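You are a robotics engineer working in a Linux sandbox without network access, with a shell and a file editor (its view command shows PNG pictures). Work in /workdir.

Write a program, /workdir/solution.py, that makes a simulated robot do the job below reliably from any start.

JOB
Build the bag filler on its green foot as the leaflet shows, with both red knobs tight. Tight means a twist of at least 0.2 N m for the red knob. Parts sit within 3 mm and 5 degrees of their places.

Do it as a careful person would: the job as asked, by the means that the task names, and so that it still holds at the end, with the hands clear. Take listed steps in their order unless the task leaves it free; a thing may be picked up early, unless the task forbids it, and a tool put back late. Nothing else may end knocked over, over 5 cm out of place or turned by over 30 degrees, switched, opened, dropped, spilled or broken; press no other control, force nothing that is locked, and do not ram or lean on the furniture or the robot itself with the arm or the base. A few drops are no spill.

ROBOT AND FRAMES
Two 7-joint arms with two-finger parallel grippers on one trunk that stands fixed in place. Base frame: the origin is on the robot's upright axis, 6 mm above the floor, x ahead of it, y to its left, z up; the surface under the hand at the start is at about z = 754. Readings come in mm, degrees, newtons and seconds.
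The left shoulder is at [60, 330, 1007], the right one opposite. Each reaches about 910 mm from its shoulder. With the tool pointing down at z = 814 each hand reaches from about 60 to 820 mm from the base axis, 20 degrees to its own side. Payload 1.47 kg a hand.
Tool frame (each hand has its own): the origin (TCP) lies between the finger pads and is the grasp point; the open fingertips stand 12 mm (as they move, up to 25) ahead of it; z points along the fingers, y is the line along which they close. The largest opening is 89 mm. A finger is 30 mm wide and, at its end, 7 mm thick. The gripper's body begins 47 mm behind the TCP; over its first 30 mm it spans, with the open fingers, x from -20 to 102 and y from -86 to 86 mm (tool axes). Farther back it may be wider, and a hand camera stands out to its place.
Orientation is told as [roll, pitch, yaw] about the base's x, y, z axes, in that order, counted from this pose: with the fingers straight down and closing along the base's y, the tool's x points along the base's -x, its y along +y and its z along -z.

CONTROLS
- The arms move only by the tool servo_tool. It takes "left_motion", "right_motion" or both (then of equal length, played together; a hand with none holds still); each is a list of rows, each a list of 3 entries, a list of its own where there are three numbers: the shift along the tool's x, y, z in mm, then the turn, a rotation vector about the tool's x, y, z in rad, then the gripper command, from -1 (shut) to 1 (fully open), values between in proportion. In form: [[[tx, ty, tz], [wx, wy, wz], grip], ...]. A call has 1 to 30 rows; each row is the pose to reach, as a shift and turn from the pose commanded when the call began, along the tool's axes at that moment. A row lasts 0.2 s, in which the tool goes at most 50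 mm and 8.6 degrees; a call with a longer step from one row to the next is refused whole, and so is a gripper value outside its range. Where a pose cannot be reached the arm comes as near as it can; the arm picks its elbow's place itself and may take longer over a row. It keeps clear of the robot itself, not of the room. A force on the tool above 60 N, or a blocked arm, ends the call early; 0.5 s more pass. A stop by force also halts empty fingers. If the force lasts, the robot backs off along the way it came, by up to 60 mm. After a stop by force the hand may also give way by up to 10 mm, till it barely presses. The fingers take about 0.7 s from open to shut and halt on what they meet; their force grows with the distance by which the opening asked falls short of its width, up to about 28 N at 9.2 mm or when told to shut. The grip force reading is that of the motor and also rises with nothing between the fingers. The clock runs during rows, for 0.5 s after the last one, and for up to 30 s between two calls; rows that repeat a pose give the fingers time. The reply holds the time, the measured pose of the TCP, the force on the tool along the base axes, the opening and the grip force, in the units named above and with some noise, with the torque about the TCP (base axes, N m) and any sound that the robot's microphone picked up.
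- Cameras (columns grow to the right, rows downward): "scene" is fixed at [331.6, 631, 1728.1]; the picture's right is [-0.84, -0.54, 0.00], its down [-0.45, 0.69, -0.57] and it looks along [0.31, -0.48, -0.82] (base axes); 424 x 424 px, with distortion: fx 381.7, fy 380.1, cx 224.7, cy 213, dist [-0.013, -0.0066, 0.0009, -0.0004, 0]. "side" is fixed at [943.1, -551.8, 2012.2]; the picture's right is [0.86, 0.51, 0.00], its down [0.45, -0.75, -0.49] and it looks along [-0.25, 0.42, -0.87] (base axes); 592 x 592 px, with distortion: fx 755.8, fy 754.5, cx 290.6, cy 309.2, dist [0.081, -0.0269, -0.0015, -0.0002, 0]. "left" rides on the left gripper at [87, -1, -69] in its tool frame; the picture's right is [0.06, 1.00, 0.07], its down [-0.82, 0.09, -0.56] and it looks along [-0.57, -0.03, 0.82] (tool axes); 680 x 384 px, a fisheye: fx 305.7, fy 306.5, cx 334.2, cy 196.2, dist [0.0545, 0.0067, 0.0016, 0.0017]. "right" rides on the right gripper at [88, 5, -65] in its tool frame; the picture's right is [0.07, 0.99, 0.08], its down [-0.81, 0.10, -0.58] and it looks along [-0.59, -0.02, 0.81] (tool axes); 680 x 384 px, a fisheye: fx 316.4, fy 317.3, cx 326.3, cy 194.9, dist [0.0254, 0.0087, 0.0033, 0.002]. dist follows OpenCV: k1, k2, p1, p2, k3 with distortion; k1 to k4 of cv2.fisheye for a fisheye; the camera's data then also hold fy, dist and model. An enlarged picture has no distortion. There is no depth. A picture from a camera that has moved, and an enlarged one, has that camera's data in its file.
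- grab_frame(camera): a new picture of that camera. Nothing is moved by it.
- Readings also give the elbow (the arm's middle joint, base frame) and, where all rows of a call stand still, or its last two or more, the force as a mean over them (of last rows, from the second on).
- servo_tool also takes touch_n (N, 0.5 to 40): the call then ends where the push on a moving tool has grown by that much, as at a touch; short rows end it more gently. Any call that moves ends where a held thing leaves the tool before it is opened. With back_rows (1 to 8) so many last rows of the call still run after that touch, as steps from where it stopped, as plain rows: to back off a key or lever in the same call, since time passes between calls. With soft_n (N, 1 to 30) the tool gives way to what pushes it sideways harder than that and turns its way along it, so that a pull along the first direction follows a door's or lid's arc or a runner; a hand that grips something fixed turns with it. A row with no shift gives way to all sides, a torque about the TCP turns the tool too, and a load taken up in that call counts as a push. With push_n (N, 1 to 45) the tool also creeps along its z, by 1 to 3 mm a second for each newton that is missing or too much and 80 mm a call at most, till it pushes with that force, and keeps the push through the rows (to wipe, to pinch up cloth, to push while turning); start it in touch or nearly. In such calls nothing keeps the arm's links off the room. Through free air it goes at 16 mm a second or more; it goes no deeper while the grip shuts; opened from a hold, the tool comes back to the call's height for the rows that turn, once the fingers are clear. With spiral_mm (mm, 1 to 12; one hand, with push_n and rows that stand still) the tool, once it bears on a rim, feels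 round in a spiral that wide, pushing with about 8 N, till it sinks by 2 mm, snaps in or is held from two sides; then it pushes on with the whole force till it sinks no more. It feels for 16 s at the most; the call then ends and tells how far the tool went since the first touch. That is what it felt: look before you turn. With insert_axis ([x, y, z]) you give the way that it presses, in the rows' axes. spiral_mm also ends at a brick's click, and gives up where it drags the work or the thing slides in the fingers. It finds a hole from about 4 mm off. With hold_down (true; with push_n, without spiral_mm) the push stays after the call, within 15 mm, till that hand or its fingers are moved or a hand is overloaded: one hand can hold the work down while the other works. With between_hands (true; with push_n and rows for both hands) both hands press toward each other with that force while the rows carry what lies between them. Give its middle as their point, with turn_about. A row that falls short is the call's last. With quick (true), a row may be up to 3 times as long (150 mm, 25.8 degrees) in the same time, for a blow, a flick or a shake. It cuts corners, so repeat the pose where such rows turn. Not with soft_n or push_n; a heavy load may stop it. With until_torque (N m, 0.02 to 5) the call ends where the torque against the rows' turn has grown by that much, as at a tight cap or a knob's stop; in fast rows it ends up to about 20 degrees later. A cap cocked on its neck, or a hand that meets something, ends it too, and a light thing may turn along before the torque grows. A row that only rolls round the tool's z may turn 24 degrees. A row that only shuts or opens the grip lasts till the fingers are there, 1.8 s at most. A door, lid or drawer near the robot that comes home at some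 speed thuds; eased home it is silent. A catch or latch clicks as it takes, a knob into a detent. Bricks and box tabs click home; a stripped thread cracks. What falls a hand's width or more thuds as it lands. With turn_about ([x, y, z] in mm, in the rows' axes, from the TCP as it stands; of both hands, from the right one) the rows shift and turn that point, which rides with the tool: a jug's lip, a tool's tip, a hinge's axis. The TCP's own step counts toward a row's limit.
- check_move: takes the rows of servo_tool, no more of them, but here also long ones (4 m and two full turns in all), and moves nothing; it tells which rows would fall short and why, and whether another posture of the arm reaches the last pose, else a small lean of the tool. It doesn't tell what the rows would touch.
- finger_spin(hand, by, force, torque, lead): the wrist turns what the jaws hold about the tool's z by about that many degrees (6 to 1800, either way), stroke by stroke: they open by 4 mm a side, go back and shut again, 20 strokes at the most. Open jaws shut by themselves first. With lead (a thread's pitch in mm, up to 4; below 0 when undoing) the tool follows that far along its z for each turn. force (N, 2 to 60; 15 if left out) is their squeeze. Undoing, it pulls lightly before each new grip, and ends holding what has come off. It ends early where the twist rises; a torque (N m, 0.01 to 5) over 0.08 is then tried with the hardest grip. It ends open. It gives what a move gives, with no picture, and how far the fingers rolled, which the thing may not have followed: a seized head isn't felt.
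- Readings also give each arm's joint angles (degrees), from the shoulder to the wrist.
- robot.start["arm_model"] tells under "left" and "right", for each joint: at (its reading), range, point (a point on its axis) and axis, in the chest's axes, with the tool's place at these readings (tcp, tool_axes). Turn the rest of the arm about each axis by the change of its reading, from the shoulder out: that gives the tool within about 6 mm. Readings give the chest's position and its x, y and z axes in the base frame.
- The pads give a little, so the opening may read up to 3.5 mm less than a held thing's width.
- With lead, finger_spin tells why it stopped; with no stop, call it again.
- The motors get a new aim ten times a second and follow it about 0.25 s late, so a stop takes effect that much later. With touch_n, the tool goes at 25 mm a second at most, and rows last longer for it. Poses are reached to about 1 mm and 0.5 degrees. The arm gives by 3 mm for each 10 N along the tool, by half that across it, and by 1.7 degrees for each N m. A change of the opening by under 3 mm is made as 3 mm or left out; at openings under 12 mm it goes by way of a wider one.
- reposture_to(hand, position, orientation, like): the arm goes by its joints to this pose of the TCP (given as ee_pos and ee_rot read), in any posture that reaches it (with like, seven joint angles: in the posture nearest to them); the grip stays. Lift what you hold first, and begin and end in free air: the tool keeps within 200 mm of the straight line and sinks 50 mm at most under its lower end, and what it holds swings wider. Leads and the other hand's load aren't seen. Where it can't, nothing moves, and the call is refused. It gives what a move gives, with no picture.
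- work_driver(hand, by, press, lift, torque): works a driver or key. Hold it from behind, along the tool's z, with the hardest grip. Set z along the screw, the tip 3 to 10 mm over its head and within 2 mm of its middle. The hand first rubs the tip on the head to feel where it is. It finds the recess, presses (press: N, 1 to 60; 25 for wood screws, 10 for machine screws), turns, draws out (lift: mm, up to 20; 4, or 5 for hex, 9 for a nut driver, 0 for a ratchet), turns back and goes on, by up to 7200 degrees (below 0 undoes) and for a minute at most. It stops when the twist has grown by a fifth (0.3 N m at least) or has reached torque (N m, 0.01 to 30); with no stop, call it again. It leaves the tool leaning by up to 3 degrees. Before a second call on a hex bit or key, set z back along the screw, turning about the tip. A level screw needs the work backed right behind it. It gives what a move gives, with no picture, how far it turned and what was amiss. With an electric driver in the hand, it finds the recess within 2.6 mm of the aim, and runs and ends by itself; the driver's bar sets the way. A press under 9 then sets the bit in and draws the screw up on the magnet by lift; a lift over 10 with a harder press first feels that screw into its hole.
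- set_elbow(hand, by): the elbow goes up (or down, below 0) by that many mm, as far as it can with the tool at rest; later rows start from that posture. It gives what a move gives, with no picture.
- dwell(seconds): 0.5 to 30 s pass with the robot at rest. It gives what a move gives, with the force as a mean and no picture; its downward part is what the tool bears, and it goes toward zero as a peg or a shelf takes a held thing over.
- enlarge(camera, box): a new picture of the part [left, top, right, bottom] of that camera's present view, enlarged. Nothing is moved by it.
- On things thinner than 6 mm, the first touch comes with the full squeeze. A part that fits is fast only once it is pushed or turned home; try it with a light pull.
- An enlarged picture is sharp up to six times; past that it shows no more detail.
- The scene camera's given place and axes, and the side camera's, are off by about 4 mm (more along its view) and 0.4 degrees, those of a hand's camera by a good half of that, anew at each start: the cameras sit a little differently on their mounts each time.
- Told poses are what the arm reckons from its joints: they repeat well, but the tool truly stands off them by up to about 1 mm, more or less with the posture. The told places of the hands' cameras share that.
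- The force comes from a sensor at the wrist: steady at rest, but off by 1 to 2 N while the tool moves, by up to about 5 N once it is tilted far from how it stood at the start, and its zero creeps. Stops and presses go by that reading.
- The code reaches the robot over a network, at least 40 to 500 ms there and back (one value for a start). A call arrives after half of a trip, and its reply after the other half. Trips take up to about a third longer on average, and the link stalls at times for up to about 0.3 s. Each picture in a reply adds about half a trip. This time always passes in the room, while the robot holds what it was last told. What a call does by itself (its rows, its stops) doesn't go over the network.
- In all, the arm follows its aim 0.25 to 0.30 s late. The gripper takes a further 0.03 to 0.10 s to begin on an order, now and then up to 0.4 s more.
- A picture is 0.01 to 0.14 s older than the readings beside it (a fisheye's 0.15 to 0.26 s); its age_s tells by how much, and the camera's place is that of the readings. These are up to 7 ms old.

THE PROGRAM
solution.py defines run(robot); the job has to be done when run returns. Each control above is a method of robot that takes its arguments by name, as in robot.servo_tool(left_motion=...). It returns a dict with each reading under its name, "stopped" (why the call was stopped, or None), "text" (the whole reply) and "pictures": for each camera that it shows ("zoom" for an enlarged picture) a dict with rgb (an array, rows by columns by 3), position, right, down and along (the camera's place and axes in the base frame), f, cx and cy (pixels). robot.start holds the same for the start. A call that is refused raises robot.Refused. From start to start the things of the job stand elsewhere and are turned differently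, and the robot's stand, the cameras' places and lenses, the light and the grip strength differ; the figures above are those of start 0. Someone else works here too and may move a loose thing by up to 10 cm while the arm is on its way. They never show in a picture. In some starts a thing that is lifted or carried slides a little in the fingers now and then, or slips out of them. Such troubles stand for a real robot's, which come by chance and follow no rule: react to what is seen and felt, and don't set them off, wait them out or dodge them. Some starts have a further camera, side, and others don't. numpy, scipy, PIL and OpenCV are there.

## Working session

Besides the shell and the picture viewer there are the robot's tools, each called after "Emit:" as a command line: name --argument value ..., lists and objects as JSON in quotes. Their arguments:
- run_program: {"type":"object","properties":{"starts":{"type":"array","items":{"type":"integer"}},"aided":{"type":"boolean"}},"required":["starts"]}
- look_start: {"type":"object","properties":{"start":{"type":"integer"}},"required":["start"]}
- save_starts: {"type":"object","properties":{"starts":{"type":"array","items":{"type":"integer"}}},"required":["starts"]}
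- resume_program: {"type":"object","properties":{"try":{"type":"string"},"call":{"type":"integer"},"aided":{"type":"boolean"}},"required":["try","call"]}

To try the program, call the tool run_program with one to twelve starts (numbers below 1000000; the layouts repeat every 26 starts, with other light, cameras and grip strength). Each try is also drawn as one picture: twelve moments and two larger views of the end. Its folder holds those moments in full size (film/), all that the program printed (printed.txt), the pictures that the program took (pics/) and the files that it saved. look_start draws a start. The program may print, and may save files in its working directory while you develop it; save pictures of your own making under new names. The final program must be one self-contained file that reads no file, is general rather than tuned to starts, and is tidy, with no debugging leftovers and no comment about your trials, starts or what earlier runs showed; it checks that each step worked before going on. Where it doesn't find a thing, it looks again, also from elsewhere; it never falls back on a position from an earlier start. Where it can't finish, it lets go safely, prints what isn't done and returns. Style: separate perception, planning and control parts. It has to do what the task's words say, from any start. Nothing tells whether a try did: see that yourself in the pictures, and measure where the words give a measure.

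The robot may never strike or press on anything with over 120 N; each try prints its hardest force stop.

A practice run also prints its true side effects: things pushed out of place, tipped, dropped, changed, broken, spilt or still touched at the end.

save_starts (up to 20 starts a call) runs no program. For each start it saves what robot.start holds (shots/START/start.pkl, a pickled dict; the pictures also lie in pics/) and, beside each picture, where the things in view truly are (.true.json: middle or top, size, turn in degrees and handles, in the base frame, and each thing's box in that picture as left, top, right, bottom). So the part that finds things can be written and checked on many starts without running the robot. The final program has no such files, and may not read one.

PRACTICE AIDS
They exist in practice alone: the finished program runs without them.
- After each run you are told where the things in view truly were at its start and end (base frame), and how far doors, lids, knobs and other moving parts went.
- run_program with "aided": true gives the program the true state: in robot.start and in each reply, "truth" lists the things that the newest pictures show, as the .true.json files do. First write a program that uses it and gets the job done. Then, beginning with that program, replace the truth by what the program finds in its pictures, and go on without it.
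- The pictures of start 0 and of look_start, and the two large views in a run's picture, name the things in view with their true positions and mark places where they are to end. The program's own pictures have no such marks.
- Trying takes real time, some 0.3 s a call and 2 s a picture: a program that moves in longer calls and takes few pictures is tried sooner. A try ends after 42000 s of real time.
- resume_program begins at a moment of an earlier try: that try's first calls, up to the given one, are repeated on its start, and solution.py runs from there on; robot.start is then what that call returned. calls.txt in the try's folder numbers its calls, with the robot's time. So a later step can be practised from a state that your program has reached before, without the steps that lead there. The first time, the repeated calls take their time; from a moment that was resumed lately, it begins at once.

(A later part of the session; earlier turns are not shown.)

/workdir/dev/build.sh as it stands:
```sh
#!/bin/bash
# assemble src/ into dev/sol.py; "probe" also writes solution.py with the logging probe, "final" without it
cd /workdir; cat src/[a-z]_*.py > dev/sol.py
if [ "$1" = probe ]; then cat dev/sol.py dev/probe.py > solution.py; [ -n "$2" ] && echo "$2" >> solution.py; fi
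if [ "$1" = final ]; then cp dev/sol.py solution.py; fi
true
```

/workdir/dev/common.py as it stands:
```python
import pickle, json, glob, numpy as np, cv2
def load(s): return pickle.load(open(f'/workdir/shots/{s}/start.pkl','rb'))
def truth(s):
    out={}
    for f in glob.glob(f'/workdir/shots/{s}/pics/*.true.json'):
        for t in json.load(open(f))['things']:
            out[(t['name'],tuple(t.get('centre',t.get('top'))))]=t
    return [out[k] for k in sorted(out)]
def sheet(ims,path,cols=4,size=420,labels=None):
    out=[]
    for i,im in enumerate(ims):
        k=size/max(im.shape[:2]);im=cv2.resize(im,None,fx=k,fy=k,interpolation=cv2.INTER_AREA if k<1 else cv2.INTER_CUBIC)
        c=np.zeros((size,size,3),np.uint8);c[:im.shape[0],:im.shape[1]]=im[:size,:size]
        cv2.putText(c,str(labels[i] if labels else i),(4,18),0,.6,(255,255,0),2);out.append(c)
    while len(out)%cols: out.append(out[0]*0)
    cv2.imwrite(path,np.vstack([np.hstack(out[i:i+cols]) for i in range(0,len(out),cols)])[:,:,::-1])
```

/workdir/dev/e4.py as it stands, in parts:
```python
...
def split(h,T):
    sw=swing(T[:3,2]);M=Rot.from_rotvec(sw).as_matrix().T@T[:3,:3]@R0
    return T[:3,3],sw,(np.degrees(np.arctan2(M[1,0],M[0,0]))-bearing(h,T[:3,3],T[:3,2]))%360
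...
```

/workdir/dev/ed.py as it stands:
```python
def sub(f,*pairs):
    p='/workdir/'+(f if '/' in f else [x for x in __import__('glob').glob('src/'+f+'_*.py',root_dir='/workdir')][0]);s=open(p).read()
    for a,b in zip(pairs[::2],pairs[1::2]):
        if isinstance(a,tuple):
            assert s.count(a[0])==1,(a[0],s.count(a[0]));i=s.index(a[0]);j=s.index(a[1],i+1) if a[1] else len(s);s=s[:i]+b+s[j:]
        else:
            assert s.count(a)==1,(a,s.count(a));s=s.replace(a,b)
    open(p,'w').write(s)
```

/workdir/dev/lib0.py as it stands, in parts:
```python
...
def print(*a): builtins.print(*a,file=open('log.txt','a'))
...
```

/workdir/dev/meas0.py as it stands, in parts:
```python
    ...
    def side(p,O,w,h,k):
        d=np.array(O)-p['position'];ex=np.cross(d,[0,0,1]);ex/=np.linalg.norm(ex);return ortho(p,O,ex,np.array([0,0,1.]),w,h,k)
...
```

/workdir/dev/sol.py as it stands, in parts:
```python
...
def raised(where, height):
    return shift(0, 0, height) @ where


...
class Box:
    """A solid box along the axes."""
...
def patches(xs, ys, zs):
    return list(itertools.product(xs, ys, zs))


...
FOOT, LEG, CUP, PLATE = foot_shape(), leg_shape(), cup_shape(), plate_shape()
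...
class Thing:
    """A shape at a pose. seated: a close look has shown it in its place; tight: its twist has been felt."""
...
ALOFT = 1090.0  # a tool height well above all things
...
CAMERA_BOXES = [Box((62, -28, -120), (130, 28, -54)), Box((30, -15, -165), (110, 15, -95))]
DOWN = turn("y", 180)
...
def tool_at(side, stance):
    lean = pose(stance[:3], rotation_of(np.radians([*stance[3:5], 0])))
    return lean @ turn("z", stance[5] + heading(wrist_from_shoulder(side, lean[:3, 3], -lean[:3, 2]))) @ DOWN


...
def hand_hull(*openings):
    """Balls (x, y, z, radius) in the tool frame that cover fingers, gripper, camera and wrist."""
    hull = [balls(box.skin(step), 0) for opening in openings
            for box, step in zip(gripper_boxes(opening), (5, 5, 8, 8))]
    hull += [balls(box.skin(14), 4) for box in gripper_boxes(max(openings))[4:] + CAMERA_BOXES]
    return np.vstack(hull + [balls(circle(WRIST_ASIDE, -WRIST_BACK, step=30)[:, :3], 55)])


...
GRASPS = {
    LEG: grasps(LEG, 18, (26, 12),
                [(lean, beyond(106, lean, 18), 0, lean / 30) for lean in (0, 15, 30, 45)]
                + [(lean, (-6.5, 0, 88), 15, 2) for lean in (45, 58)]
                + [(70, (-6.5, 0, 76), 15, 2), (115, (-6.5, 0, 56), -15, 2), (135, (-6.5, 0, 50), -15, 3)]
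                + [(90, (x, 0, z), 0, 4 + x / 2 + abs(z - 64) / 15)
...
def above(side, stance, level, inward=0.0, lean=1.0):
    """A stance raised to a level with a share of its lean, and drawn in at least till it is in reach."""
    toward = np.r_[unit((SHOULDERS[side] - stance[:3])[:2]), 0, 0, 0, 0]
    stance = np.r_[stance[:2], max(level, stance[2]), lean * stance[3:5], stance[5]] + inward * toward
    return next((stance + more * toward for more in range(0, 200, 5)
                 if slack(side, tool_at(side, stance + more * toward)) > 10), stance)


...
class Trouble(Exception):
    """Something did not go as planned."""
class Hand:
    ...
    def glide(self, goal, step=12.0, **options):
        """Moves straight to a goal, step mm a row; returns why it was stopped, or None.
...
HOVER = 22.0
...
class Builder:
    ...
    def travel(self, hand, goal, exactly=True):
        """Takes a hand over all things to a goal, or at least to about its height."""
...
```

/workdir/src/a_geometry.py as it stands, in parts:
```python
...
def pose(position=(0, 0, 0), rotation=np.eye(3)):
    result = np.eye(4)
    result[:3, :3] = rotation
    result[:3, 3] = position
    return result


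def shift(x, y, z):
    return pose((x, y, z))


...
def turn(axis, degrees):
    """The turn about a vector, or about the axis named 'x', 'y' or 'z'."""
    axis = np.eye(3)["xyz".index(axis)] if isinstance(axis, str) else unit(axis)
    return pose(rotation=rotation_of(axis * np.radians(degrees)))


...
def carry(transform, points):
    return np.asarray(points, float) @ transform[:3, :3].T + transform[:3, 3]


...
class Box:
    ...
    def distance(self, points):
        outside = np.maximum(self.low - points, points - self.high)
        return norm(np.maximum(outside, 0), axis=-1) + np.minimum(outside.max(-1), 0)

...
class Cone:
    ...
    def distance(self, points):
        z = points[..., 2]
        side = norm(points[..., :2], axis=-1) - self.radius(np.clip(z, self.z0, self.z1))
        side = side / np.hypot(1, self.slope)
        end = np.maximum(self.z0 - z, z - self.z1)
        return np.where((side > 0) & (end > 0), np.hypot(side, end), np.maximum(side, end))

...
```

Emit:
run_program --starts '[5213,5219,5220,5221,5222,5223]'

```text
start 5213: the program ran to its end; ended at 1181 s after 410 calls; force stops 0; side effects: none; picture: runs/035_start5213/film.png
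truly, at the start (base frame, mm): green filler foot middle [557.0, 5.0, 771.0], turned -29.0 degrees; square leg middle [556.0, 259.0, 830.0], turned 77.0 degrees; square leg middle [541.0, 191.0, 830.0], turned 77.0 degrees; white bag cup middle [664.0, -298.0, 810.0], turned 90.0 degrees; green bridge plate middle [473.0, -261.0, 776.0], turned 103.0 degrees; orange hopper middle [587.0, -177.0, 812.0], turned -89.0 degrees; red knob middle [491.0, 253.0, 783.0], turned 12.0 degrees; red knob middle [499.0, 208.0, 783.0], turned -94.0 degrees; hopper board middle [555.0, -234.0, 776.0], turned -77.0 degrees; leg block middle [524.0, 230.0, 763.0], turned -103.0 degrees; bag filler leaflet middle [720.0, 455.0, 886.0], turned -90.0 degrees
truly, at the end (base frame, mm): green filler foot middle [537.0, 18.0, 771.0], turned -29.0 degrees; square leg middle [606.0, -22.0, 836.0], turned 59.0 degrees; square leg middle [467.0, 57.0, 836.0], turned 59.0 degrees; white bag cup middle [537.0, 17.0, 814.0], turned 106.0 degrees; green bridge plate middle [537.0, 17.0, 895.0], turned 151.0 degrees; orange hopper middle [538.0, 17.0, 913.0], turned -73.0 degrees; red knob middle [467.0, 57.0, 910.0], turned 164.0 degrees; red knob middle [606.0, -22.0, 910.0], turned -49.0 degrees; white counting dish middle [344.0, -630.0, 769.0], turned -141.0 degrees; kitchen scale tare button middle [475.0, -637.0, 772.0], slid to -0.0 (shut 0.0, open 2.0); kitchen scale middle [575.0, -616.0, 762.0], turned -110.0 degrees
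truly, parts that move: carton flap turns from 0 (shut) to 80 (open) degrees: -0.1 at the start, -0.1 to -0.1 on the way, -0.1 at the end; kitchen scale tare button slides from 0 (shut) to 2 (open) mm: -0 at the start, -0 to -0 on the way, -0 at the end
Trouble: the knob is not where it was seen
The bag filler is built and both knobs are tight.

start 5219: the program ran to its end; ended at 856 s after 297 calls; force stops 0; side effects: none; picture: runs/035_start5219/film.png
truly, at the start (base frame, mm): green filler foot middle [622.0, -3.0, 775.0], turned 31.0 degrees; square leg middle [549.0, 216.0, 833.0], turned 1.0 degrees; square leg middle [543.0, 146.0, 833.0], turned 85.0 degrees; white bag cup middle [701.0, -333.0, 814.0], turned -26.0 degrees; green bridge plate middle [575.0, -270.0, 779.0], turned 136.0 degrees; orange hopper middle [761.0, -160.0, 805.0], turned -20.0 degrees; red knob middle [504.0, 202.0, 787.0], turned -76.0 degrees; red knob middle [504.0, 127.0, 787.0], turned 78.0 degrees; leg block middle [521.0, 183.0, 766.0], turned -95.0 degrees; hopper board middle [653.0, -275.0, 779.0], turned -92.0 degrees; bag filler leaflet middle [705.0, 439.0, 889.0], turned -82.0 degrees
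truly, at the end (base frame, mm): green filler foot middle [557.0, -29.0, 775.0], turned 25.0 degrees; square leg middle [629.0, 5.0, 839.0], turned 24.0 degrees; square leg middle [485.0, -63.0, 839.0], turned 24.0 degrees; white bag cup middle [558.0, -29.0, 818.0], turned 44.0 degrees; green bridge plate middle [557.0, -30.0, 898.0], turned -155.0 degrees; orange hopper middle [556.0, -30.0, 917.0], turned 5.0 degrees; red knob middle [485.0, -63.0, 914.0], turned 24.0 degrees; red knob middle [629.0, 5.0, 914.0], turned -159.0 degrees; white counting dish middle [474.0, -619.0, 772.0], turned -101.0 degrees; amber tab packet middle [495.0, 702.0, 766.0], turned 105.0 degrees; clear tab packet middle [527.0, 730.0, 789.0], turned -85.0 degrees; clear five-packet tub middle [546.0, 715.0, 771.0], turned -75.0 degrees; clear tab packet middle [549.0, 716.0, 766.0], turned -75.0 degrees
truly, parts that move: carton flap turns from 0 (shut) to 80 (open) degrees: -0.1 at the start, -0.1 to -0.1 on the way, -0.1 at the end; kitchen scale tare button slides from 0 (shut) to 2 (open) mm: -0 at the start, -0 to -0 on the way, -0 at the end
The bag filler is built and both knobs are tight.

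start 5220: the program ran to its end; ended at 931 s after 358 calls; force stops 0; side effects: none; picture: runs/035_start5220/film.png
truly, at the start (base frame, mm): green filler foot middle [659.0, 128.0, 780.0], turned -139.0 degrees; square leg middle [595.0, 375.0, 838.0], turned -61.0 degrees; square leg middle [631.0, 315.0, 838.0], turned 121.0 degrees; white bag cup middle [836.0, -147.0, 819.0], turned -10.0 degrees; green bridge plate middle [654.0, -124.0, 785.0], turned -85.0 degrees; orange hopper middle [794.0, -63.0, 821.0], turned -32.0 degrees; red knob middle [562.0, 350.0, 792.0], turned -134.0 degrees; red knob middle [581.0, 306.0, 792.0], turned 149.0 degrees; leg block middle [591.0, 333.0, 772.0], turned -59.0 degrees
truly, at the end (base frame, mm): green filler foot middle [574.0, 76.0, 780.0], turned -144.0 degrees; square leg middle [510.0, 29.0, 844.0], turned -55.0 degrees; square leg middle [638.0, 123.0, 844.0], turned 125.0 degrees; white bag cup middle [574.0, 76.0, 823.0], turned -3.0 degrees; green bridge plate middle [574.0, 75.0, 904.0], turned -143.0 degrees; orange hopper middle [575.0, 75.0, 922.0], turned -10.0 degrees; red knob middle [510.0, 29.0, 919.0], turned 100.0 degrees; red knob middle [638.0, 123.0, 919.0], turned 20.0 degrees; white counting dish middle [633.0, -507.0, 778.0], turned -56.0 degrees; leg block middle [591.0, 333.0, 772.0], turned -59.0 degrees
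truly, parts that move: carton flap turns from 0 (shut) to 80 (open) degrees: -0.1 at the start, -0.1 to -0.1 on the way, -0.1 at the end
Trouble: the foot did not slide freely
The bag filler is built and both knobs are tight.

start 5221: the program ran to its end; ended at 1004 s after 337 calls; force stops 0; side effects: none; picture: runs/035_start5221/film.png
truly, at the start (base frame, mm): green filler foot middle [682.0, -95.0, 782.0], turned -29.0 degrees; square leg middle [669.0, 133.0, 840.0], turned 126.0 degrees; square leg middle [710.0, 76.0, 840.0], turned -58.0 degrees; white bag cup middle [768.0, -400.0, 821.0], turned -13.0 degrees; green bridge plate middle [654.0, -323.0, 786.0], turned 84.0 degrees; orange hopper middle [845.0, -305.0, 820.0], turned -99.0 degrees; red knob middle [630.0, 119.0, 794.0], turned 128.0 degrees; red knob middle [673.0, 57.0, 794.0], turned 122.0 degrees; leg block middle [669.0, 90.0, 773.0], turned -54.0 degrees
truly, at the end (base frame, mm): green filler foot middle [526.0, -7.0, 782.0], turned -29.0 degrees; square leg middle [596.0, -45.0, 846.0], turned 150.0 degrees; square leg middle [456.0, 32.0, 846.0], turned -121.0 degrees; white bag cup middle [527.0, -7.0, 825.0], turned 34.0 degrees; green bridge plate middle [526.0, -6.0, 905.0], turned 151.0 degrees; orange hopper middle [527.0, -7.0, 924.0], turned -69.0 degrees; red knob middle [456.0, 32.0, 921.0], turned -87.0 degrees; red knob middle [596.0, -45.0, 921.0], turned -157.0 degrees; white counting dish middle [561.0, -678.0, 779.0], turned -105.0 degrees
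truly, parts that move: carton flap turns from 0 (shut) to 80 (open) degrees: -0.1 at the start, -0.1 to -0.1 on the way, -0.1 at the end; kitchen scale tare button slides from 0 (shut) to 2 (open) mm: -0 at the start, -0 to -0 on the way, -0 at the end
Trouble: the knob has moved
The bag filler is built and both knobs are tight.

start 5222: the program ran to its end; ended at 422 s after 217 calls; force stops 0; side effects: none; picture: runs/035_start5222/film.png
truly, at the start (base frame, mm): green filler foot middle [716.0, 77.0, 778.0], turned -143.0 degrees; square leg middle [668.0, 314.0, 836.0], turned 2.0 degrees; square leg middle [678.0, 244.0, 836.0], turned 3.0 degrees; white bag cup middle [879.0, -228.0, 817.0], turned 158.0 degrees; green bridge plate middle [722.0, -205.0, 782.0], turned -70.0 degrees; orange hopper middle [828.0, -73.0, 817.0], turned -135.0 degrees; red knob middle [608.0, 322.0, 790.0], turned 158.0 degrees; red knob middle [611.0, 239.0, 790.0], turned -156.0 degrees; leg block middle [648.0, 275.0, 769.0], turned -82.0 degrees; hopper board middle [788.0, -181.0, 782.0], turned -70.0 degrees
truly, at the end (base frame, mm): green filler foot middle [580.0, 59.0, 778.0], turned -172.0 degrees; square leg middle [500.0, 49.0, 842.0], turned 8.0 degrees; square leg middle [659.0, 69.0, 842.0], turned 8.0 degrees; white bag cup middle [530.0, -241.0, 809.0], turned 111.0 degrees; green bridge plate middle [722.0, -205.0, 782.0], turned -70.0 degrees; orange hopper middle [828.0, -73.0, 817.0], turned -135.0 degrees; red knob middle [608.0, 323.0, 790.0], turned 158.0 degrees; red knob middle [610.0, 239.0, 790.0], turned -156.0 degrees; leg block middle [648.0, 275.0, 769.0], turned -82.0 degrees; hopper board middle [788.0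, -181.0, 782.0], turned -70.0 degrees
truly, parts that move: carton flap turns from 0 (shut) to 80 (open) degrees: -0.1 at the start, -0.1 to -0.1 on the way, -0.1 at the end
Trouble: the cup does not go in
Trouble: the right hand did not get to its goal: it fell short
Trouble: the right hand did not get to its goal: it fell short
Trouble: the right hand did not get to its goal: it fell short
Trouble: the right hand did not get to its goal: it fell short
Trouble: the right hand did not get to its goal: it fell short
Trouble: the right hand did not get to its goal: it fell short
Trouble: the right hand did not get to its goal: it fell short
Trouble: the right hand did not get to its goal: it fell short
Trouble in clearing the hands: the right hand did not get to its goal: it fell short
Trouble in clearing the hands: the right hand did not get to its goal: it fell short
Trouble in clearing the hands: the right hand did not get to its goal: it fell short
Not done: cup, bridge plate, first knob, second knob, hopper

start 5223: the program ran to its end; ended at 1143 s after 459 calls; force stops 0; side effects: none; picture: runs/035_start5223/film.png
truly, at the start (base frame, mm): green filler foot middle [704.0, -138.0, 774.0], turned -8.0 degrees; square leg middle [681.0, 109.0, 832.0], turned -85.0 degrees; square leg middle [690.0, 40.0, 832.0], turned 99.0 degrees; white bag cup middle [674.0, -462.0, 813.0], turned 47.0 degrees; green bridge plate middle [581.0, -399.0, 779.0], turned -89.0 degrees; orange hopper middle [701.0, -334.0, 815.0], turned -86.0 degrees; red knob middle [618.0, 87.0, 786.0], turned 124.0 degrees; red knob middle [624.0, 33.0, 786.0], turned -167.0 degrees; leg block middle [660.0, 71.0, 766.0], turned -83.0 degrees; hopper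 board middle [666.0, -390.0, 779.0], turned -79.0 degrees
truly, at the end (base frame, mm): green filler foot middle [483.0, -71.0, 774.0], turned -21.0 degrees; square leg middle [558.0, -100.0, 838.0], turned -112.0 degrees; square leg middle [408.0, -43.0, 838.0], turned 157.0 degrees; white bag cup middle [483.0, -70.0, 817.0], turned 88.0 degrees; green bridge plate middle [484.0, -72.0, 898.0], turned -21.0 degrees; orange hopper middle [483.0, -72.0, 916.0], turned -60.0 degrees; red knob middle [408.0, -43.0, 913.0], turned -16.0 degrees; red knob middle [558.0, -100.0, 913.0], turned -86.0 degrees; white counting dish middle [370.0, -755.0, 772.0], turned -97.0 degrees; kitchen scale tare button middle [544.0, -698.0, 775.0], slid to -0.0 (shut 0.0, open 2.0)
truly, parts that move: carton flap turns from 0 (shut) to 80 (open) degrees: -0.1 at the start, -0.1 to -0.1 on the way, -0.1 at the end; kitchen scale tare button slides from 0 (shut) to 2 (open) mm: -0 at the start, -0 to -0 on the way, -0 at the end
Trouble: the leg slipped out of the fingers
The bag filler is built and both knobs are tight.
```

View /workdir/runs/035_start5222/film.png

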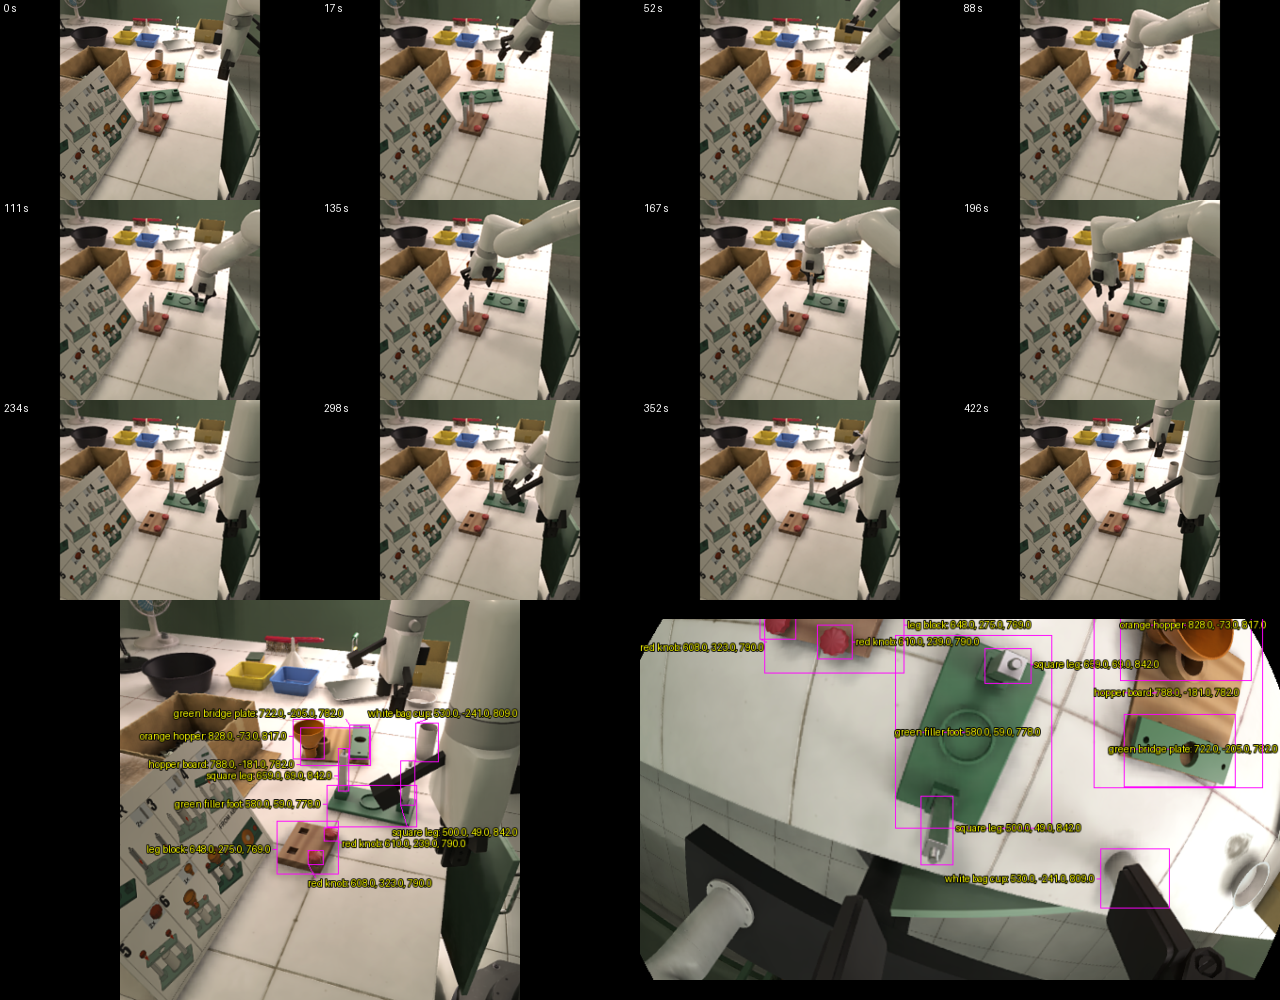

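```bash
cd /workdir && awk 'NR>=105' runs/035_start5222/calls.txt | awk '{printf "%s:%.0f%s ", $1,$2,substr($4,1,1)}'; echo; tail -2 runs/035_start5222/calls.txt; cd dev; python - <<'E'
import glob,os,json,cv2,numpy as np
from common import sheet
d='/workdir/runs/035_start5222/pics/'
fs=sorted(glob.glob(d+'*.png'),key=lambda f:int(os.path.basename(f).split('_')[0]))[-15:]
sheet([cv2.imread(f)[:,:,::-1].copy() for f in fs],'z.jpg',5,280,[os.path.basename(f)[:3] for f in fs])
E
```

```text
105:223s 106:225s 107:227s 108:232s 109:234s 110:240s 111:241e 112:246s 113:246e 114:252s 115:252e 116:257s 117:257e 118:259s 119:261s 120:261e 121:265s 122:266s 123:267s 124:269s 125:273s 126:273e 127:279s 128:279e 129:281s 130:282s 131:283s 132:285s 133:287s 134:287e 135:289s 136:291s 137:292s 138:294s 139:296s 140:296e 141:298s 142:299s 143:300s 144:302s 145:304s 146:304e 147:306s 148:307s 149:308s 150:310s 151:312s 152:312e 153:314s 154:316s 155:317s 156:318s 157:320s 158:321e 159:322s 160:324s 161:325s 162:327s 163:329s 164:329e 165:331s 166:332s 167:333s 168:335s 169:337s 170:339s 171:340e 172:342s 173:343s 174:344s 175:345s 176:347s 177:352s 178:355s 179:356s 180:357s 181:360s 182:361s 183:363s 184:365s 185:368s 186:370s 187:375s 188:376s 189:376g 190:376g 191:379s 192:381s 193:381g 194:381g 195:385s 196:387s 197:387e 198:387e 199:391s 200:393s 201:393e 202:393e 203:402s 204:403s 205:409s 206:409e 207:413s 208:414s 209:415s 210:416s 211:417s 212:418s 213:418s 214:419s 215:420s 216:421s 217:422s 
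216 421.1 s servo_tool
217 422.1 s servo_tool
```

View /workdir/dev/z.jpg

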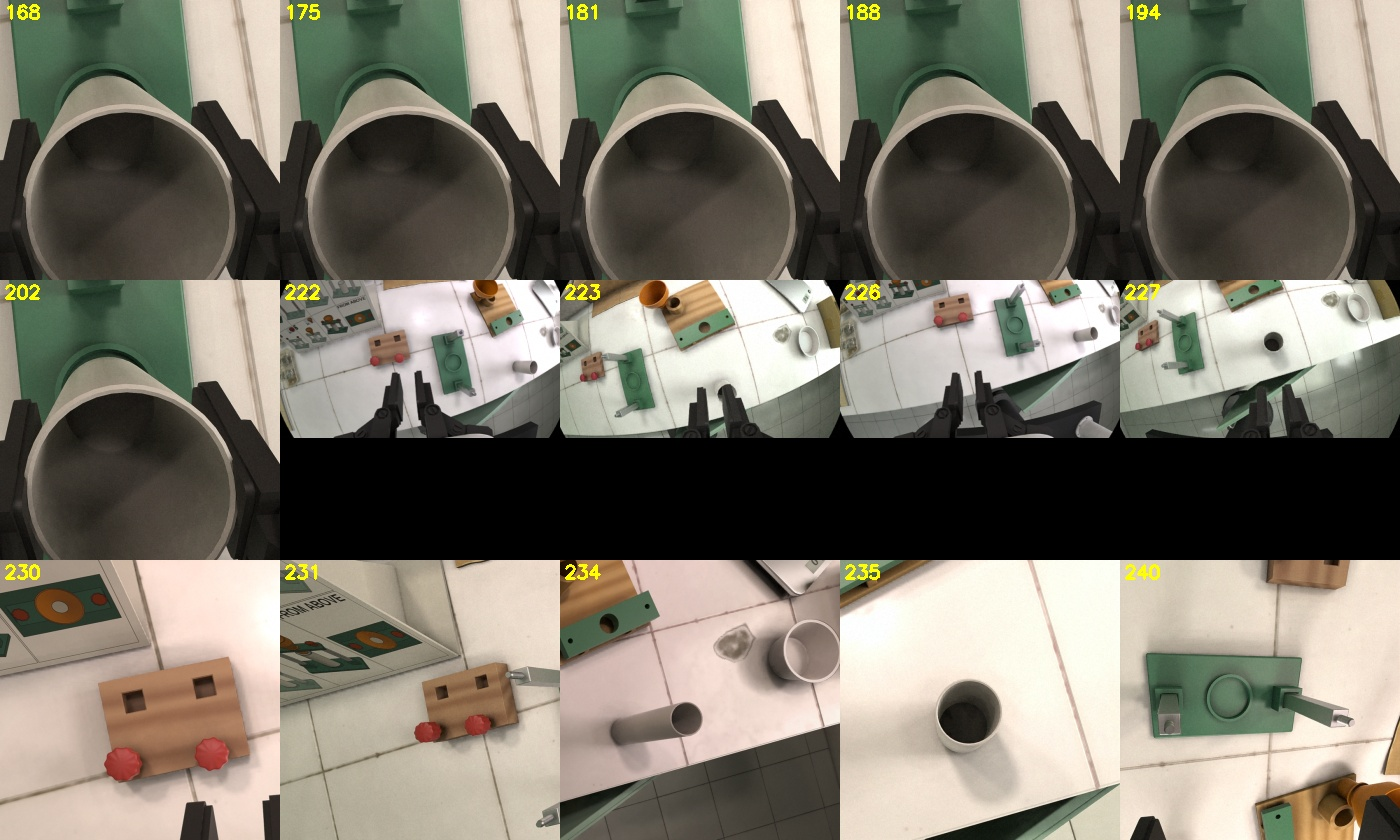

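```bash
cd /workdir && cat > solution.py <<'E'
import cv2
def run(robot):
    s=robot.start
    print({k:v for k,v in s.items() if k not in('text','truth','pictures','arm_model') and not k.startswith(('left','chest'))})
    print([(t['name'],t['centre'],t.get('tilt')) for t in robot.grab_frame(camera='right').get('truth',[]) if any(w in t['name'] for w in('cup','square','foot'))])
    p=robot.enlarge(camera='scene',box=[215,110,365,260])['pictures']['zoom']['rgb'];cv2.imwrite('look.png',p[:,:,::-1])
E
```

```text
(no output)
```

Emit:
resume_program --try "035_start5222" --call 132 --aided true

```text
start 5222: the program ran to its end; ended at 286 s after 2 calls; force stops 0; side effects: fl leg0 is still touched; fl cup is still touched; picture: runs/036_start5222/film.png
truly, at the start (base frame, mm): green filler foot middle [716.0, 77.0, 778.0], turned -143.0 degrees; square leg middle [668.0, 314.0, 836.0], turned 2.0 degrees; square leg middle [678.0, 244.0, 836.0], turned 3.0 degrees; white bag cup middle [879.0, -228.0, 817.0], turned 158.0 degrees; green bridge plate middle [722.0, -205.0, 782.0], turned -70.0 degrees; orange hopper middle [828.0, -73.0, 817.0], turned -135.0 degrees; red knob middle [608.0, 322.0, 790.0], turned 158.0 degrees; red knob middle [611.0, 239.0, 790.0], turned -156.0 degrees; leg block middle [648.0, 275.0, 769.0], turned -82.0 degrees; hopper board middle [788.0, -181.0, 782.0], turned -70.0 degrees
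truly, at the end (base frame, mm): green filler foot middle [580.0, 59.0, 778.0], turned -172.0 degrees; square leg middle [501.0, 49.0, 842.0], turned 8.0 degrees; square leg middle [659.0, 69.0, 842.0], turned 8.0 degrees; white bag cup middle [580.0, 59.0, 828.0], turned 164.0 degrees; green bridge plate middle [722.0, -205.0, 782.0], turned -70.0 degrees; orange hopper middle [828.0, -73.0, 817.0], turned -135.0 degrees; red knob middle [608.0, 323.0, 790.0], turned 158.0 degrees; red knob middle [610.0, 239.0, 790.0], turned -156.0 degrees; leg block middle [648.0, 275.0, 769.0], turned -82.0 degrees; hopper board middle [788.0, -181.0, 782.0], turned -70.0 degrees; carton flap middle [933.0, 118.0, 762.0], turned to -0.1 degrees (shut 0.0, open 80.0)
truly, parts that move: carton flap turns from 0 (shut) to 80 (open) degrees: -0.1 at the start, -0.1 to -0.1 on the way, -0.1 at the end
{'stopped': "stopped in row 6 (right hand): the force on the tool changed by as much as was asked; the commanded pose now lies on the row's line, as far along as the tool got", 't': 285.2, 'right_ee_pos': [576.6, 59.1, 864.8], 'right_ee_rot': [0.0, 29.8, -172.8], 'right_contact_force': [-1.0, 0.1, 0.8], 'right_wrist_torque': [-0.04, -0.03, -0.01], 'right_gripper_width': 51.3, 'right_gripper_force': 27.9, 'right_joint angles': [85.3, 39.7, -49.7, 107.7, 26.5, 22.2, 19.3], 'right_elbow': [117.0, -120.9, 1210.9], "right joints allow a turn about the tool's z of": [180.0, -240.0], 'stopped in row 6 (right hand)': "the force on the tool changed by as much as was asked; the commanded pose now lies on the row's line, as far along as the tool got"}
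[('green filler foot', [580.0, 59.0, 778.0], 0), ('square leg', [501.0, 49.0, 842.0], 0), ('square leg', [659.0, 69.0, 842.0], 0), ('white bag cup', [580.0, 59.0, 828.0], 0)]
```

Emit:
resume_program --try "035_start5222" --call 208 --aided true

```text
start 5222: the program ran to its end; ended at 414 s after 2 calls; force stops 0; side effects: none; picture: runs/037_start5222/film.png
truly, at the start (base frame, mm): green filler foot middle [716.0, 77.0, 778.0], turned -143.0 degrees; square leg middle [668.0, 314.0, 836.0], turned 2.0 degrees; square leg middle [678.0, 244.0, 836.0], turned 3.0 degrees; white bag cup middle [879.0, -228.0, 817.0], turned 158.0 degrees; green bridge plate middle [722.0, -205.0, 782.0], turned -70.0 degrees; orange hopper middle [828.0, -73.0, 817.0], turned -135.0 degrees; red knob middle [608.0, 322.0, 790.0], turned 158.0 degrees; red knob middle [611.0, 239.0, 790.0], turned -156.0 degrees; leg block middle [648.0, 275.0, 769.0], turned -82.0 degrees; hopper board middle [788.0, -181.0, 782.0], turned -70.0 degrees
truly, at the end (base frame, mm): green filler foot middle [580.0, 59.0, 778.0], turned -172.0 degrees; square leg middle [500.0, 49.0, 842.0], turned 8.0 degrees; square leg middle [659.0, 69.0, 842.0], turned 8.0 degrees; white bag cup middle [530.0, -241.0, 809.0], turned 111.0 degrees; green bridge plate middle [722.0, -205.0, 782.0], turned -70.0 degrees; orange hopper middle [828.0, -73.0, 817.0], turned -135.0 degrees; red knob middle [608.0, 323.0, 790.0], turned 158.0 degrees; red knob middle [610.0, 239.0, 790.0], turned -156.0 degrees; leg block middle [648.0, 275.0, 769.0], turned -82.0 degrees; hopper board middle [788.0, -181.0, 782.0], turned -70.0 degrees
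truly, parts that move: carton flap turns from 0 (shut) to 80 (open) degrees: -0.1 at the start, -0.1 to -0.1 on the way, -0.1 at the end
{'stopped': None, 't': 413.8, 'right_ee_pos': [567.2, 50.3, 1023.1], 'right_ee_rot': [0.0, 4.9, -143.8], 'right_contact_force': [-0.5, 0.2, 0.1], 'right_wrist_torque': [-0.02, -0.07, -0.01], 'right_gripper_width': 88.9, 'right_gripper_force': 0.0, 'right_joint angles': [175.5, -57.8, -92.4, 66.2, -61.6, 96.2, 27.4], 'right_elbow': [312.0, -296.9, 1160.9], 'right hand out of reach, approached as far as the arm can': 'row 1 (row 1: joint 1 at its end (1 is at the shoulder); short by 9.0 mm and 0.0 degrees)', "right joints allow a turn about the tool's z of": [140.0, -200.0]}
[('green filler foot', [580.0, 59.0, 778.0], 0), ('square leg', [500.0, 49.0, 842.0], 0), ('square leg', [659.0, 69.0, 842.0], 0), ('white bag cup', [530.0, -241.0, 809.0], 0)]
```

```bash
cd /workdir && cp dev/final_v3.py solution.py; ls runs | tail -2
```

```text
036_start5222
037_start5222
```

```bash
cd /workdir/dev && python - <<'E'
from rep import *
T=pose([576.6,59.1,864.8],Rotation.from_euler('xyz',[0,29.8,-172.8],degrees=True).as_matrix())@DOWN
leg=Thing(LEG,shift(500.5,49,842-70.75)@turn('z',8))
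print('stud tip',carry(inv(T)@leg.pose,[0,0,141.5]),'shoulders',carry(inv(T)@leg.pose,patches((9,),(-9,9),(124,))))
h=hand_hull(52);P=carry(T,h[:,:3]);d=leg.distance(P)-h[:,3];print(d.min(),h[d.argmin()])
d=leg.distance(P-[0,0,7])-h[:,3];print('at seat',d.min(),h[d.argmin()])
im=cv2.imread('/workdir/runs/036_start5222/look.png');cv2.imwrite('z.jpg',cv2.resize(im,(640,640),interpolation=cv2.INTER_CUBIC))
E
grep -n "def skin" -A9 ../src/a_geometry.py | head -14
```

```text
stud tip [-42.78   0.48 -79.76] shoulders [[-43.56   9.36 -60.04]
 [-43.78  -8.64 -60.16]]
8.101952316305425 [-30.   0. -70.   4.]
at seat 2.7585483860894247 [-30.     0.   -83.33   4.  ]
124:    def skin(self, step):
125-        """Points spread over the surface."""
126-        axes = [spaced(a, b, step) for a, b in zip(self.low, self.high)]
127-        grid = np.stack(np.meshgrid(*axes), -1).reshape(-1, 3)
128-        return grid[self.distance(grid) > -1e-6]
129-
130-
131-class Cone:
132-    """A solid of revolution about z, with radius r0 at height z0 and r1 at z1."""
133-
--
160:    def skin(self, step):
161-        """Points spread over the mantle."""
162-        return np.vstack([circle(self.radius(z), z, step=step)[:, :3]
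```

View /workdir/dev/z.jpg

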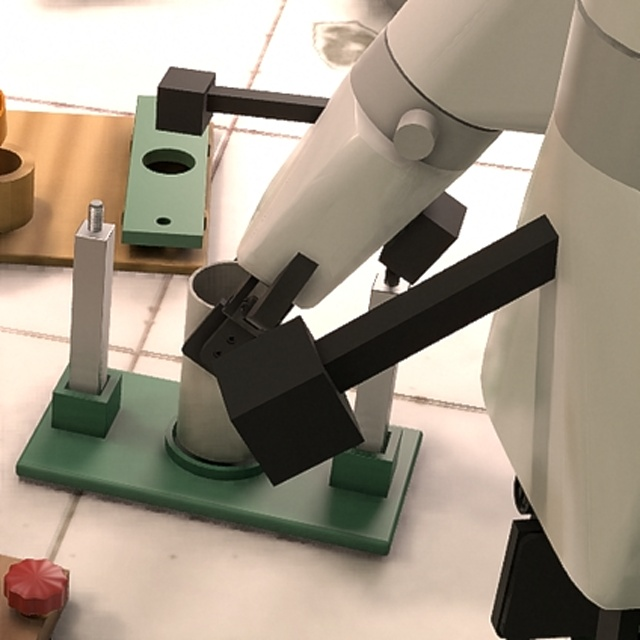

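```bash
cd /workdir/dev && cp sol.py sol_old.py && python - <<'E'
from ed import sub
sub('e',
'CAMERA_BOXES = [Box((62, -28, -120), (130, 28, -54)), Box((30, -15, -165), (110, 15, -95))]\n',
'''# What stands out from the gripper: the camera, its bracket, and a housing on the opposite side.
ATTACHMENTS = [Box((62, -28, -120), (130, 28, -54)), Box((30, -15, -165), (110, 15, -95)),
               Box((-52, -18, -110), (-30, 18, -82))]
''',
'[4:] + CAMERA_BOXES]','[4:] + ATTACHMENTS]')
sub('f',
'''    def park(self, hand):''','''    def climb(self, hand):
        """Takes a hand up into free air, drawing it toward the shoulder where a joint at its end holds it back."""
        for _ in range(3):
            top = above(hand.side, np.r_[hand.stance[:5], 180], ALOFT)
            try:
                return self.travel(hand, tool_at(hand.side, top), exactly=False)
            except Trouble:
                self.travel(hand, tool_at(hand.side, above(hand.side, hand.stance, hand.stance[2] + 20, inward=70)))
        raise Trouble(f"the {hand.side} hand can't be raised")

    def park(self, hand):''',
'''            self.travel(hand, tool_at(hand.side, above(hand.side, np.r_[hand.stance[:5], 180], ALOFT)), exactly=False)
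''','''            self.climb(hand)
''',
'''        """Puts the load into its place and lets go once it is seen to be in."""
''','''        """Puts the load into its place and lets go once it is seen to be in.

        After a miss the hand first comes from another side, since it may itself have met something.
        """
''',
'''            hand.glide(raised(seat, step.depth + HOVER), 5)
''','''            hand.glide(raised(seat, step.depth + HOVER), 5)
            self.planner.failed += [] if any(miss) else [seat]
''')
E
./build.sh probe; awk 'length>120{print FILENAME": "FNR}' sol.py
for m in sol_old sol; do SOL=$m python -c "
from data import *
print({s.name:len(g) for s,g in GRASPS.items()})"; done
SOL=sol_old timeout 280 python t3.py > t3_old.txt; timeout 280 python t3.py > t3_new.txt; wc -l t3_*.txt; grep -c NONE t3_old.txt t3_new.txt; grep -o RELAY t3_old.txt | wc -l; grep -o RELAY t3_new.txt | wc -l; grep '^22:' t3_old.txt t3_new.txt
```

```text
{'leg': 76, 'cup': 52, 'plate': 110, 'knob': 84, 'hopper': 46}
{'leg': 76, 'cup': 52, 'plate': 110, 'knob': 84, 'hopper': 46}
  26 t3_new.txt
  26 t3_old.txt
  52 total
t3_old.txt:0
t3_new.txt:0
1
1
t3_old.txt:22: missing ['leg block', 'hopper board']
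t3_new.txt:22: missing ['leg block', 'hopper board']
```

Emit:
resume_program --try "035_start5222" --call 208 --aided true

```text
start 5222: the program ran to its end; ended at 1216 s after 298 calls; force stops 0; side effects: none; picture: runs/038_start5222/film.png
truly, at the start (base frame, mm): green filler foot middle [716.0, 77.0, 778.0], turned -143.0 degrees; square leg middle [668.0, 314.0, 836.0], turned 2.0 degrees; square leg middle [678.0, 244.0, 836.0], turned 3.0 degrees; white bag cup middle [879.0, -228.0, 817.0], turned 158.0 degrees; green bridge plate middle [722.0, -205.0, 782.0], turned -70.0 degrees; orange hopper middle [828.0, -73.0, 817.0], turned -135.0 degrees; red knob middle [608.0, 322.0, 790.0], turned 158.0 degrees; red knob middle [611.0, 239.0, 790.0], turned -156.0 degrees; leg block middle [648.0, 275.0, 769.0], turned -82.0 degrees; hopper board middle [788.0, -181.0, 782.0], turned -70.0 degrees
truly, at the end (base frame, mm): green filler foot middle [580.0, 59.0, 778.0], turned -172.0 degrees; square leg middle [500.0, 48.0, 842.0], turned 7.0 degrees; square leg middle [659.0, 69.0, 842.0], turned 6.0 degrees; white bag cup middle [580.0, 59.0, 821.0], turned 131.0 degrees; green bridge plate middle [580.0, 59.0, 901.0], turned 8.0 degrees; orange hopper middle [581.0, 60.0, 920.0], turned 171.0 degrees; red knob middle [659.0, 69.0, 917.0], turned -84.0 degrees; red knob middle [500.0, 48.0, 917.0], turned -87.0 degrees
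truly, parts that move: carton flap turns from 0 (shut) to 80 (open) degrees: -0.1 at the start, -0.1 to -0.1 on the way, -0.1 at the end
Trouble: the cup is not where it was seen
The bag filler is built and both knobs are tight.
```

```bash
cd /workdir && V=1 W=130 dev/lg 038 0 8; dev/build.sh probe "ATTACHMENTS.pop()"
```

```text
415s #3 . r 5 [567.4 49.4 1025.2] [0.0 4.9 -143.8] F [-0.2 -0.2 0.1] [0.03 -0.04 -0.01] w 88.9 J [-62. 96. 27.] {right hand out of
415s #3 TROUBLE the right hand did not get to its goal: it fell short
417s #4 . r 5 [510.7 7.3 1044.8] [0.0 4.9 -143.8] F [-0.2 0.1 0.3] [-0.01 -0.03 0.0] w 88.9 J [-56. 95. 33.] 
419s #5 . r 5 [511.2 7.0 1090.3] [-0.1 4.9 -143.3] F [-0.3 -0.3 0.4] [0.03 -0.04 -0.01] w 88.9 J [-54. 100. 30.] 
423s #6 . repost r 0 {hand: right position: [330.0 -500.0 1090.0] orientation: [0.0 0.0 147.80426606528675] like: [0 -20 0 110 0 8
423s #6 > survey
427s #7 . l 19 [563.5 199.2 1090.3] [0.1 34.4 179.8] F [-0.2 0.4 -1.1] [-0.05 -0.1 -0.05] w 14.4 J [-10. 36. 22.] 
```

Emit:
run_program --starts '[5222]' --aided true

```text
start 5222: the program ran to its end; ended at 1203 s after 488 calls; force stops 0; side effects: none; picture: runs/039_start5222/film.png
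truly, at the start (base frame, mm): green filler foot middle [716.0, 77.0, 778.0], turned -143.0 degrees; square leg middle [668.0, 314.0, 836.0], turned 2.0 degrees; square leg middle [678.0, 244.0, 836.0], turned 3.0 degrees; white bag cup middle [879.0, -228.0, 817.0], turned 158.0 degrees; green bridge plate middle [722.0, -205.0, 782.0], turned -70.0 degrees; orange hopper middle [828.0, -73.0, 817.0], turned -135.0 degrees; red knob middle [608.0, 322.0, 790.0], turned 158.0 degrees; red knob middle [611.0, 239.0, 790.0], turned -156.0 degrees; leg block middle [648.0, 275.0, 769.0], turned -82.0 degrees; hopper board middle [788.0, -181.0, 782.0], turned -70.0 degrees
truly, at the end (base frame, mm): green filler foot middle [580.0, 60.0, 778.0], turned -172.0 degrees; square leg middle [659.0, 71.0, 842.0], turned 7.0 degrees; square leg middle [500.0, 49.0, 842.0], turned 7.0 degrees; white bag cup middle [580.0, 60.0, 821.0], turned 134.0 degrees; green bridge plate middle [580.0, 59.0, 901.0], turned 8.0 degrees; orange hopper middle [580.0, 59.0, 920.0], turned -127.0 degrees; red knob middle [500.0, 49.0, 917.0], turned -86.0 degrees; red knob middle [659.0, 71.0, 917.0], turned -84.0 degrees
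truly, parts that move: carton flap turns from 0 (shut) to 80 (open) degrees: -0.1 at the start, -0.1 to -0.1 on the way, -0.1 at the end
Trouble: the cup does not go in
Trouble: the right hand did not get to its goal: it fell short
Trouble: it found no way there; nothing moved
The bag filler is built and both knobs are tight.
```

```bash
cd /workdir && dev/build.sh final && cp solution.py dev/final_v4.py; md5sum solution.py; dev/lg 039 | grep -E '> insert| lower -?[0-9]|twist [0-9]|TROUBLE' | cut -d' ' -f2- | tr '\n' ';'
```

```text
78e4aef679ba09447f3e7a73d636cb7c  solution.py
#68 > insert left leg;#74 lower 1.02;#98 > insert left leg;#104 lower 0.52;#129 > insert right cup;#135 lower 5.22;#141 lower 5.17;#147 lower 4.19;#153 lower 6.48;#159 lower 4.97;#165 lower 5.03;#171 lower 6.09;#178 lower 7.81;#179 TROUBLE the cup does not go in;#184 lower 3.56;#225 > insert right cup;#226 TROUBLE the right hand did not get to its goal: it fell short;#227 TROUBLE the right hand did not get to its goal: it fell short;#308 > insert right cup;#315 lower 0.40;#340 > insert right plate;#346 lower 1.03;#377 lower 0.24;#398 twist 0.34;#425 lower -0.06;#449 twist 0.35;#471 > insert right hopper;#478 lower 1.09;
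```

```bash
cd /workdir && for n in 135 141 147 153 178; do V=1 W=125 dev/lg 039 $n $n | grep ' \. '; done; V=1 W=300 dev/lg 039 224 236 | grep -v '=' | sed -e 's/ F \[[^]]*\] \[[^]]*\]//' -e 's/hand out of reach approached as far as the arm can//' | cut -c1-200
```

```text
282s #135 . r 11 {touch_n: 3.5} [576.1 60.1 864.6] [0.4 29.8 -171.8] F [-0.6 -0.1 0.8] [-0.02 0.02 -0.01] w 51.3 J [12. 20. 2
291s #141 . r 12 {touch_n: 3.5} [575.8 60.5 864.7] [0.4 29.7 -171.8] F [-0.8 0.5 0.9] [-0.08 0.01 -0.05] w 51.3 J [12. 20. 29
300s #147 . r 12 {touch_n: 3.5} [574.4 59.7 863.6] [0.5 29.9 -171.7] F [-0.2 0.6 0.7] [-0.11 -0.1 -0.07] w 51.3 J [11. 20. 29
308s #153 . r 11 {touch_n: 3.5} [579.0 60.1 866.1] [0.4 29.8 -171.8] F [-0.8 0.5 1.3] [-0.1 0.04 -0.04] w 51.3 J [11. 20. 29.
344s #178 . r 12 {touch_n: 3.5} [580.8 61.4 867.2] [0.8 29.6 -171.6] F [-0.9 0.5 1.0] [-0.08 0.01 -0.06] w 51.3 J [9. 21. 30.
440s #224 . r 13 {touch_n: 12} [530.4 -241.2 902.0] [0.2 -0.2 105.0] w 51.7 J [-16. 55. 97.] 
440s #225 > insert right cup
440s #225 > aim right cup 
444s #226 . r 16 [577.1 46.4 915.7] [0.3 0.3 141.4] w 51.7 J [-69. 94. 104.] {right : row 13 (row 13: joint 1 at its end (1 is at the shoulder); short by 15.0 mm and 2.0 degrees)}
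444s #226 TROUBLE the right hand did not get to its goal: it fell short
445s #227 . r 17 [578.1 44.0 926.7] [0.2 0.3 141.3] w 51.7 J [-68. 95. 103.] {right : row 2 (row 2: joint 1 at its end (1 is at the shoulder); short by 16.0 mm and 0.0 degrees)}
445s #227 TROUBLE the right hand did not get to its goal: it fell short
447s #228 . r 6 [521.1 2.9 946.2] [0.1 0.5 141.2] w 51.7 J [-65. 94. 111.] 
451s #229 . r 17 [521.1 2.7 1089.9] [0.4 0.1 -144.2] w 51.7 J [-66. 114. 31.] 
451s #230 !! reposture_to Refused(it found no way there; nothing moved)
453s #231 . r 2 {touch_n: 8} [521.1 2.8 1089.8] [0.4 0.1 -144.2] w 51.7 J [-66. 114. 32.] 
455s #232 . r 25 {touch_n: 8} [512.8 31.5 1091.2] [0.2 0.5 -144.0] w 51.7 J [-49. 104. 27.] {right : row 3 (row 3: joint 1 at its end (1 is at the shoulder); short by 6.0 mm and 0.0 degrees)}
460s #233 . r 30 {touch_n: 3} [513.3 31.3 1000.2] [0.1 0.4 -144.1] w 51.7 J [-52. 92. 32.] stopped in row 25 (right hand): the force on the tool changed by as much as was asked; the commanded pose now
462s #234 . r 2 [512.7 30.6 1000.2] [0.1 0.4 -144.1] w 77.5 J [-52. 92. 32.] 
464s #235 . r 6 [512.9 30.7 1059.3] [0.1 0.4 -144.1] w 77.5 J [-49. 99. 29.] {heard: thud}
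465s #236 . r 5 [512.8 31.1 1090.2] [0.1 0.5 -141.3] w 77.5 J [-49. 104. 24.] 
```

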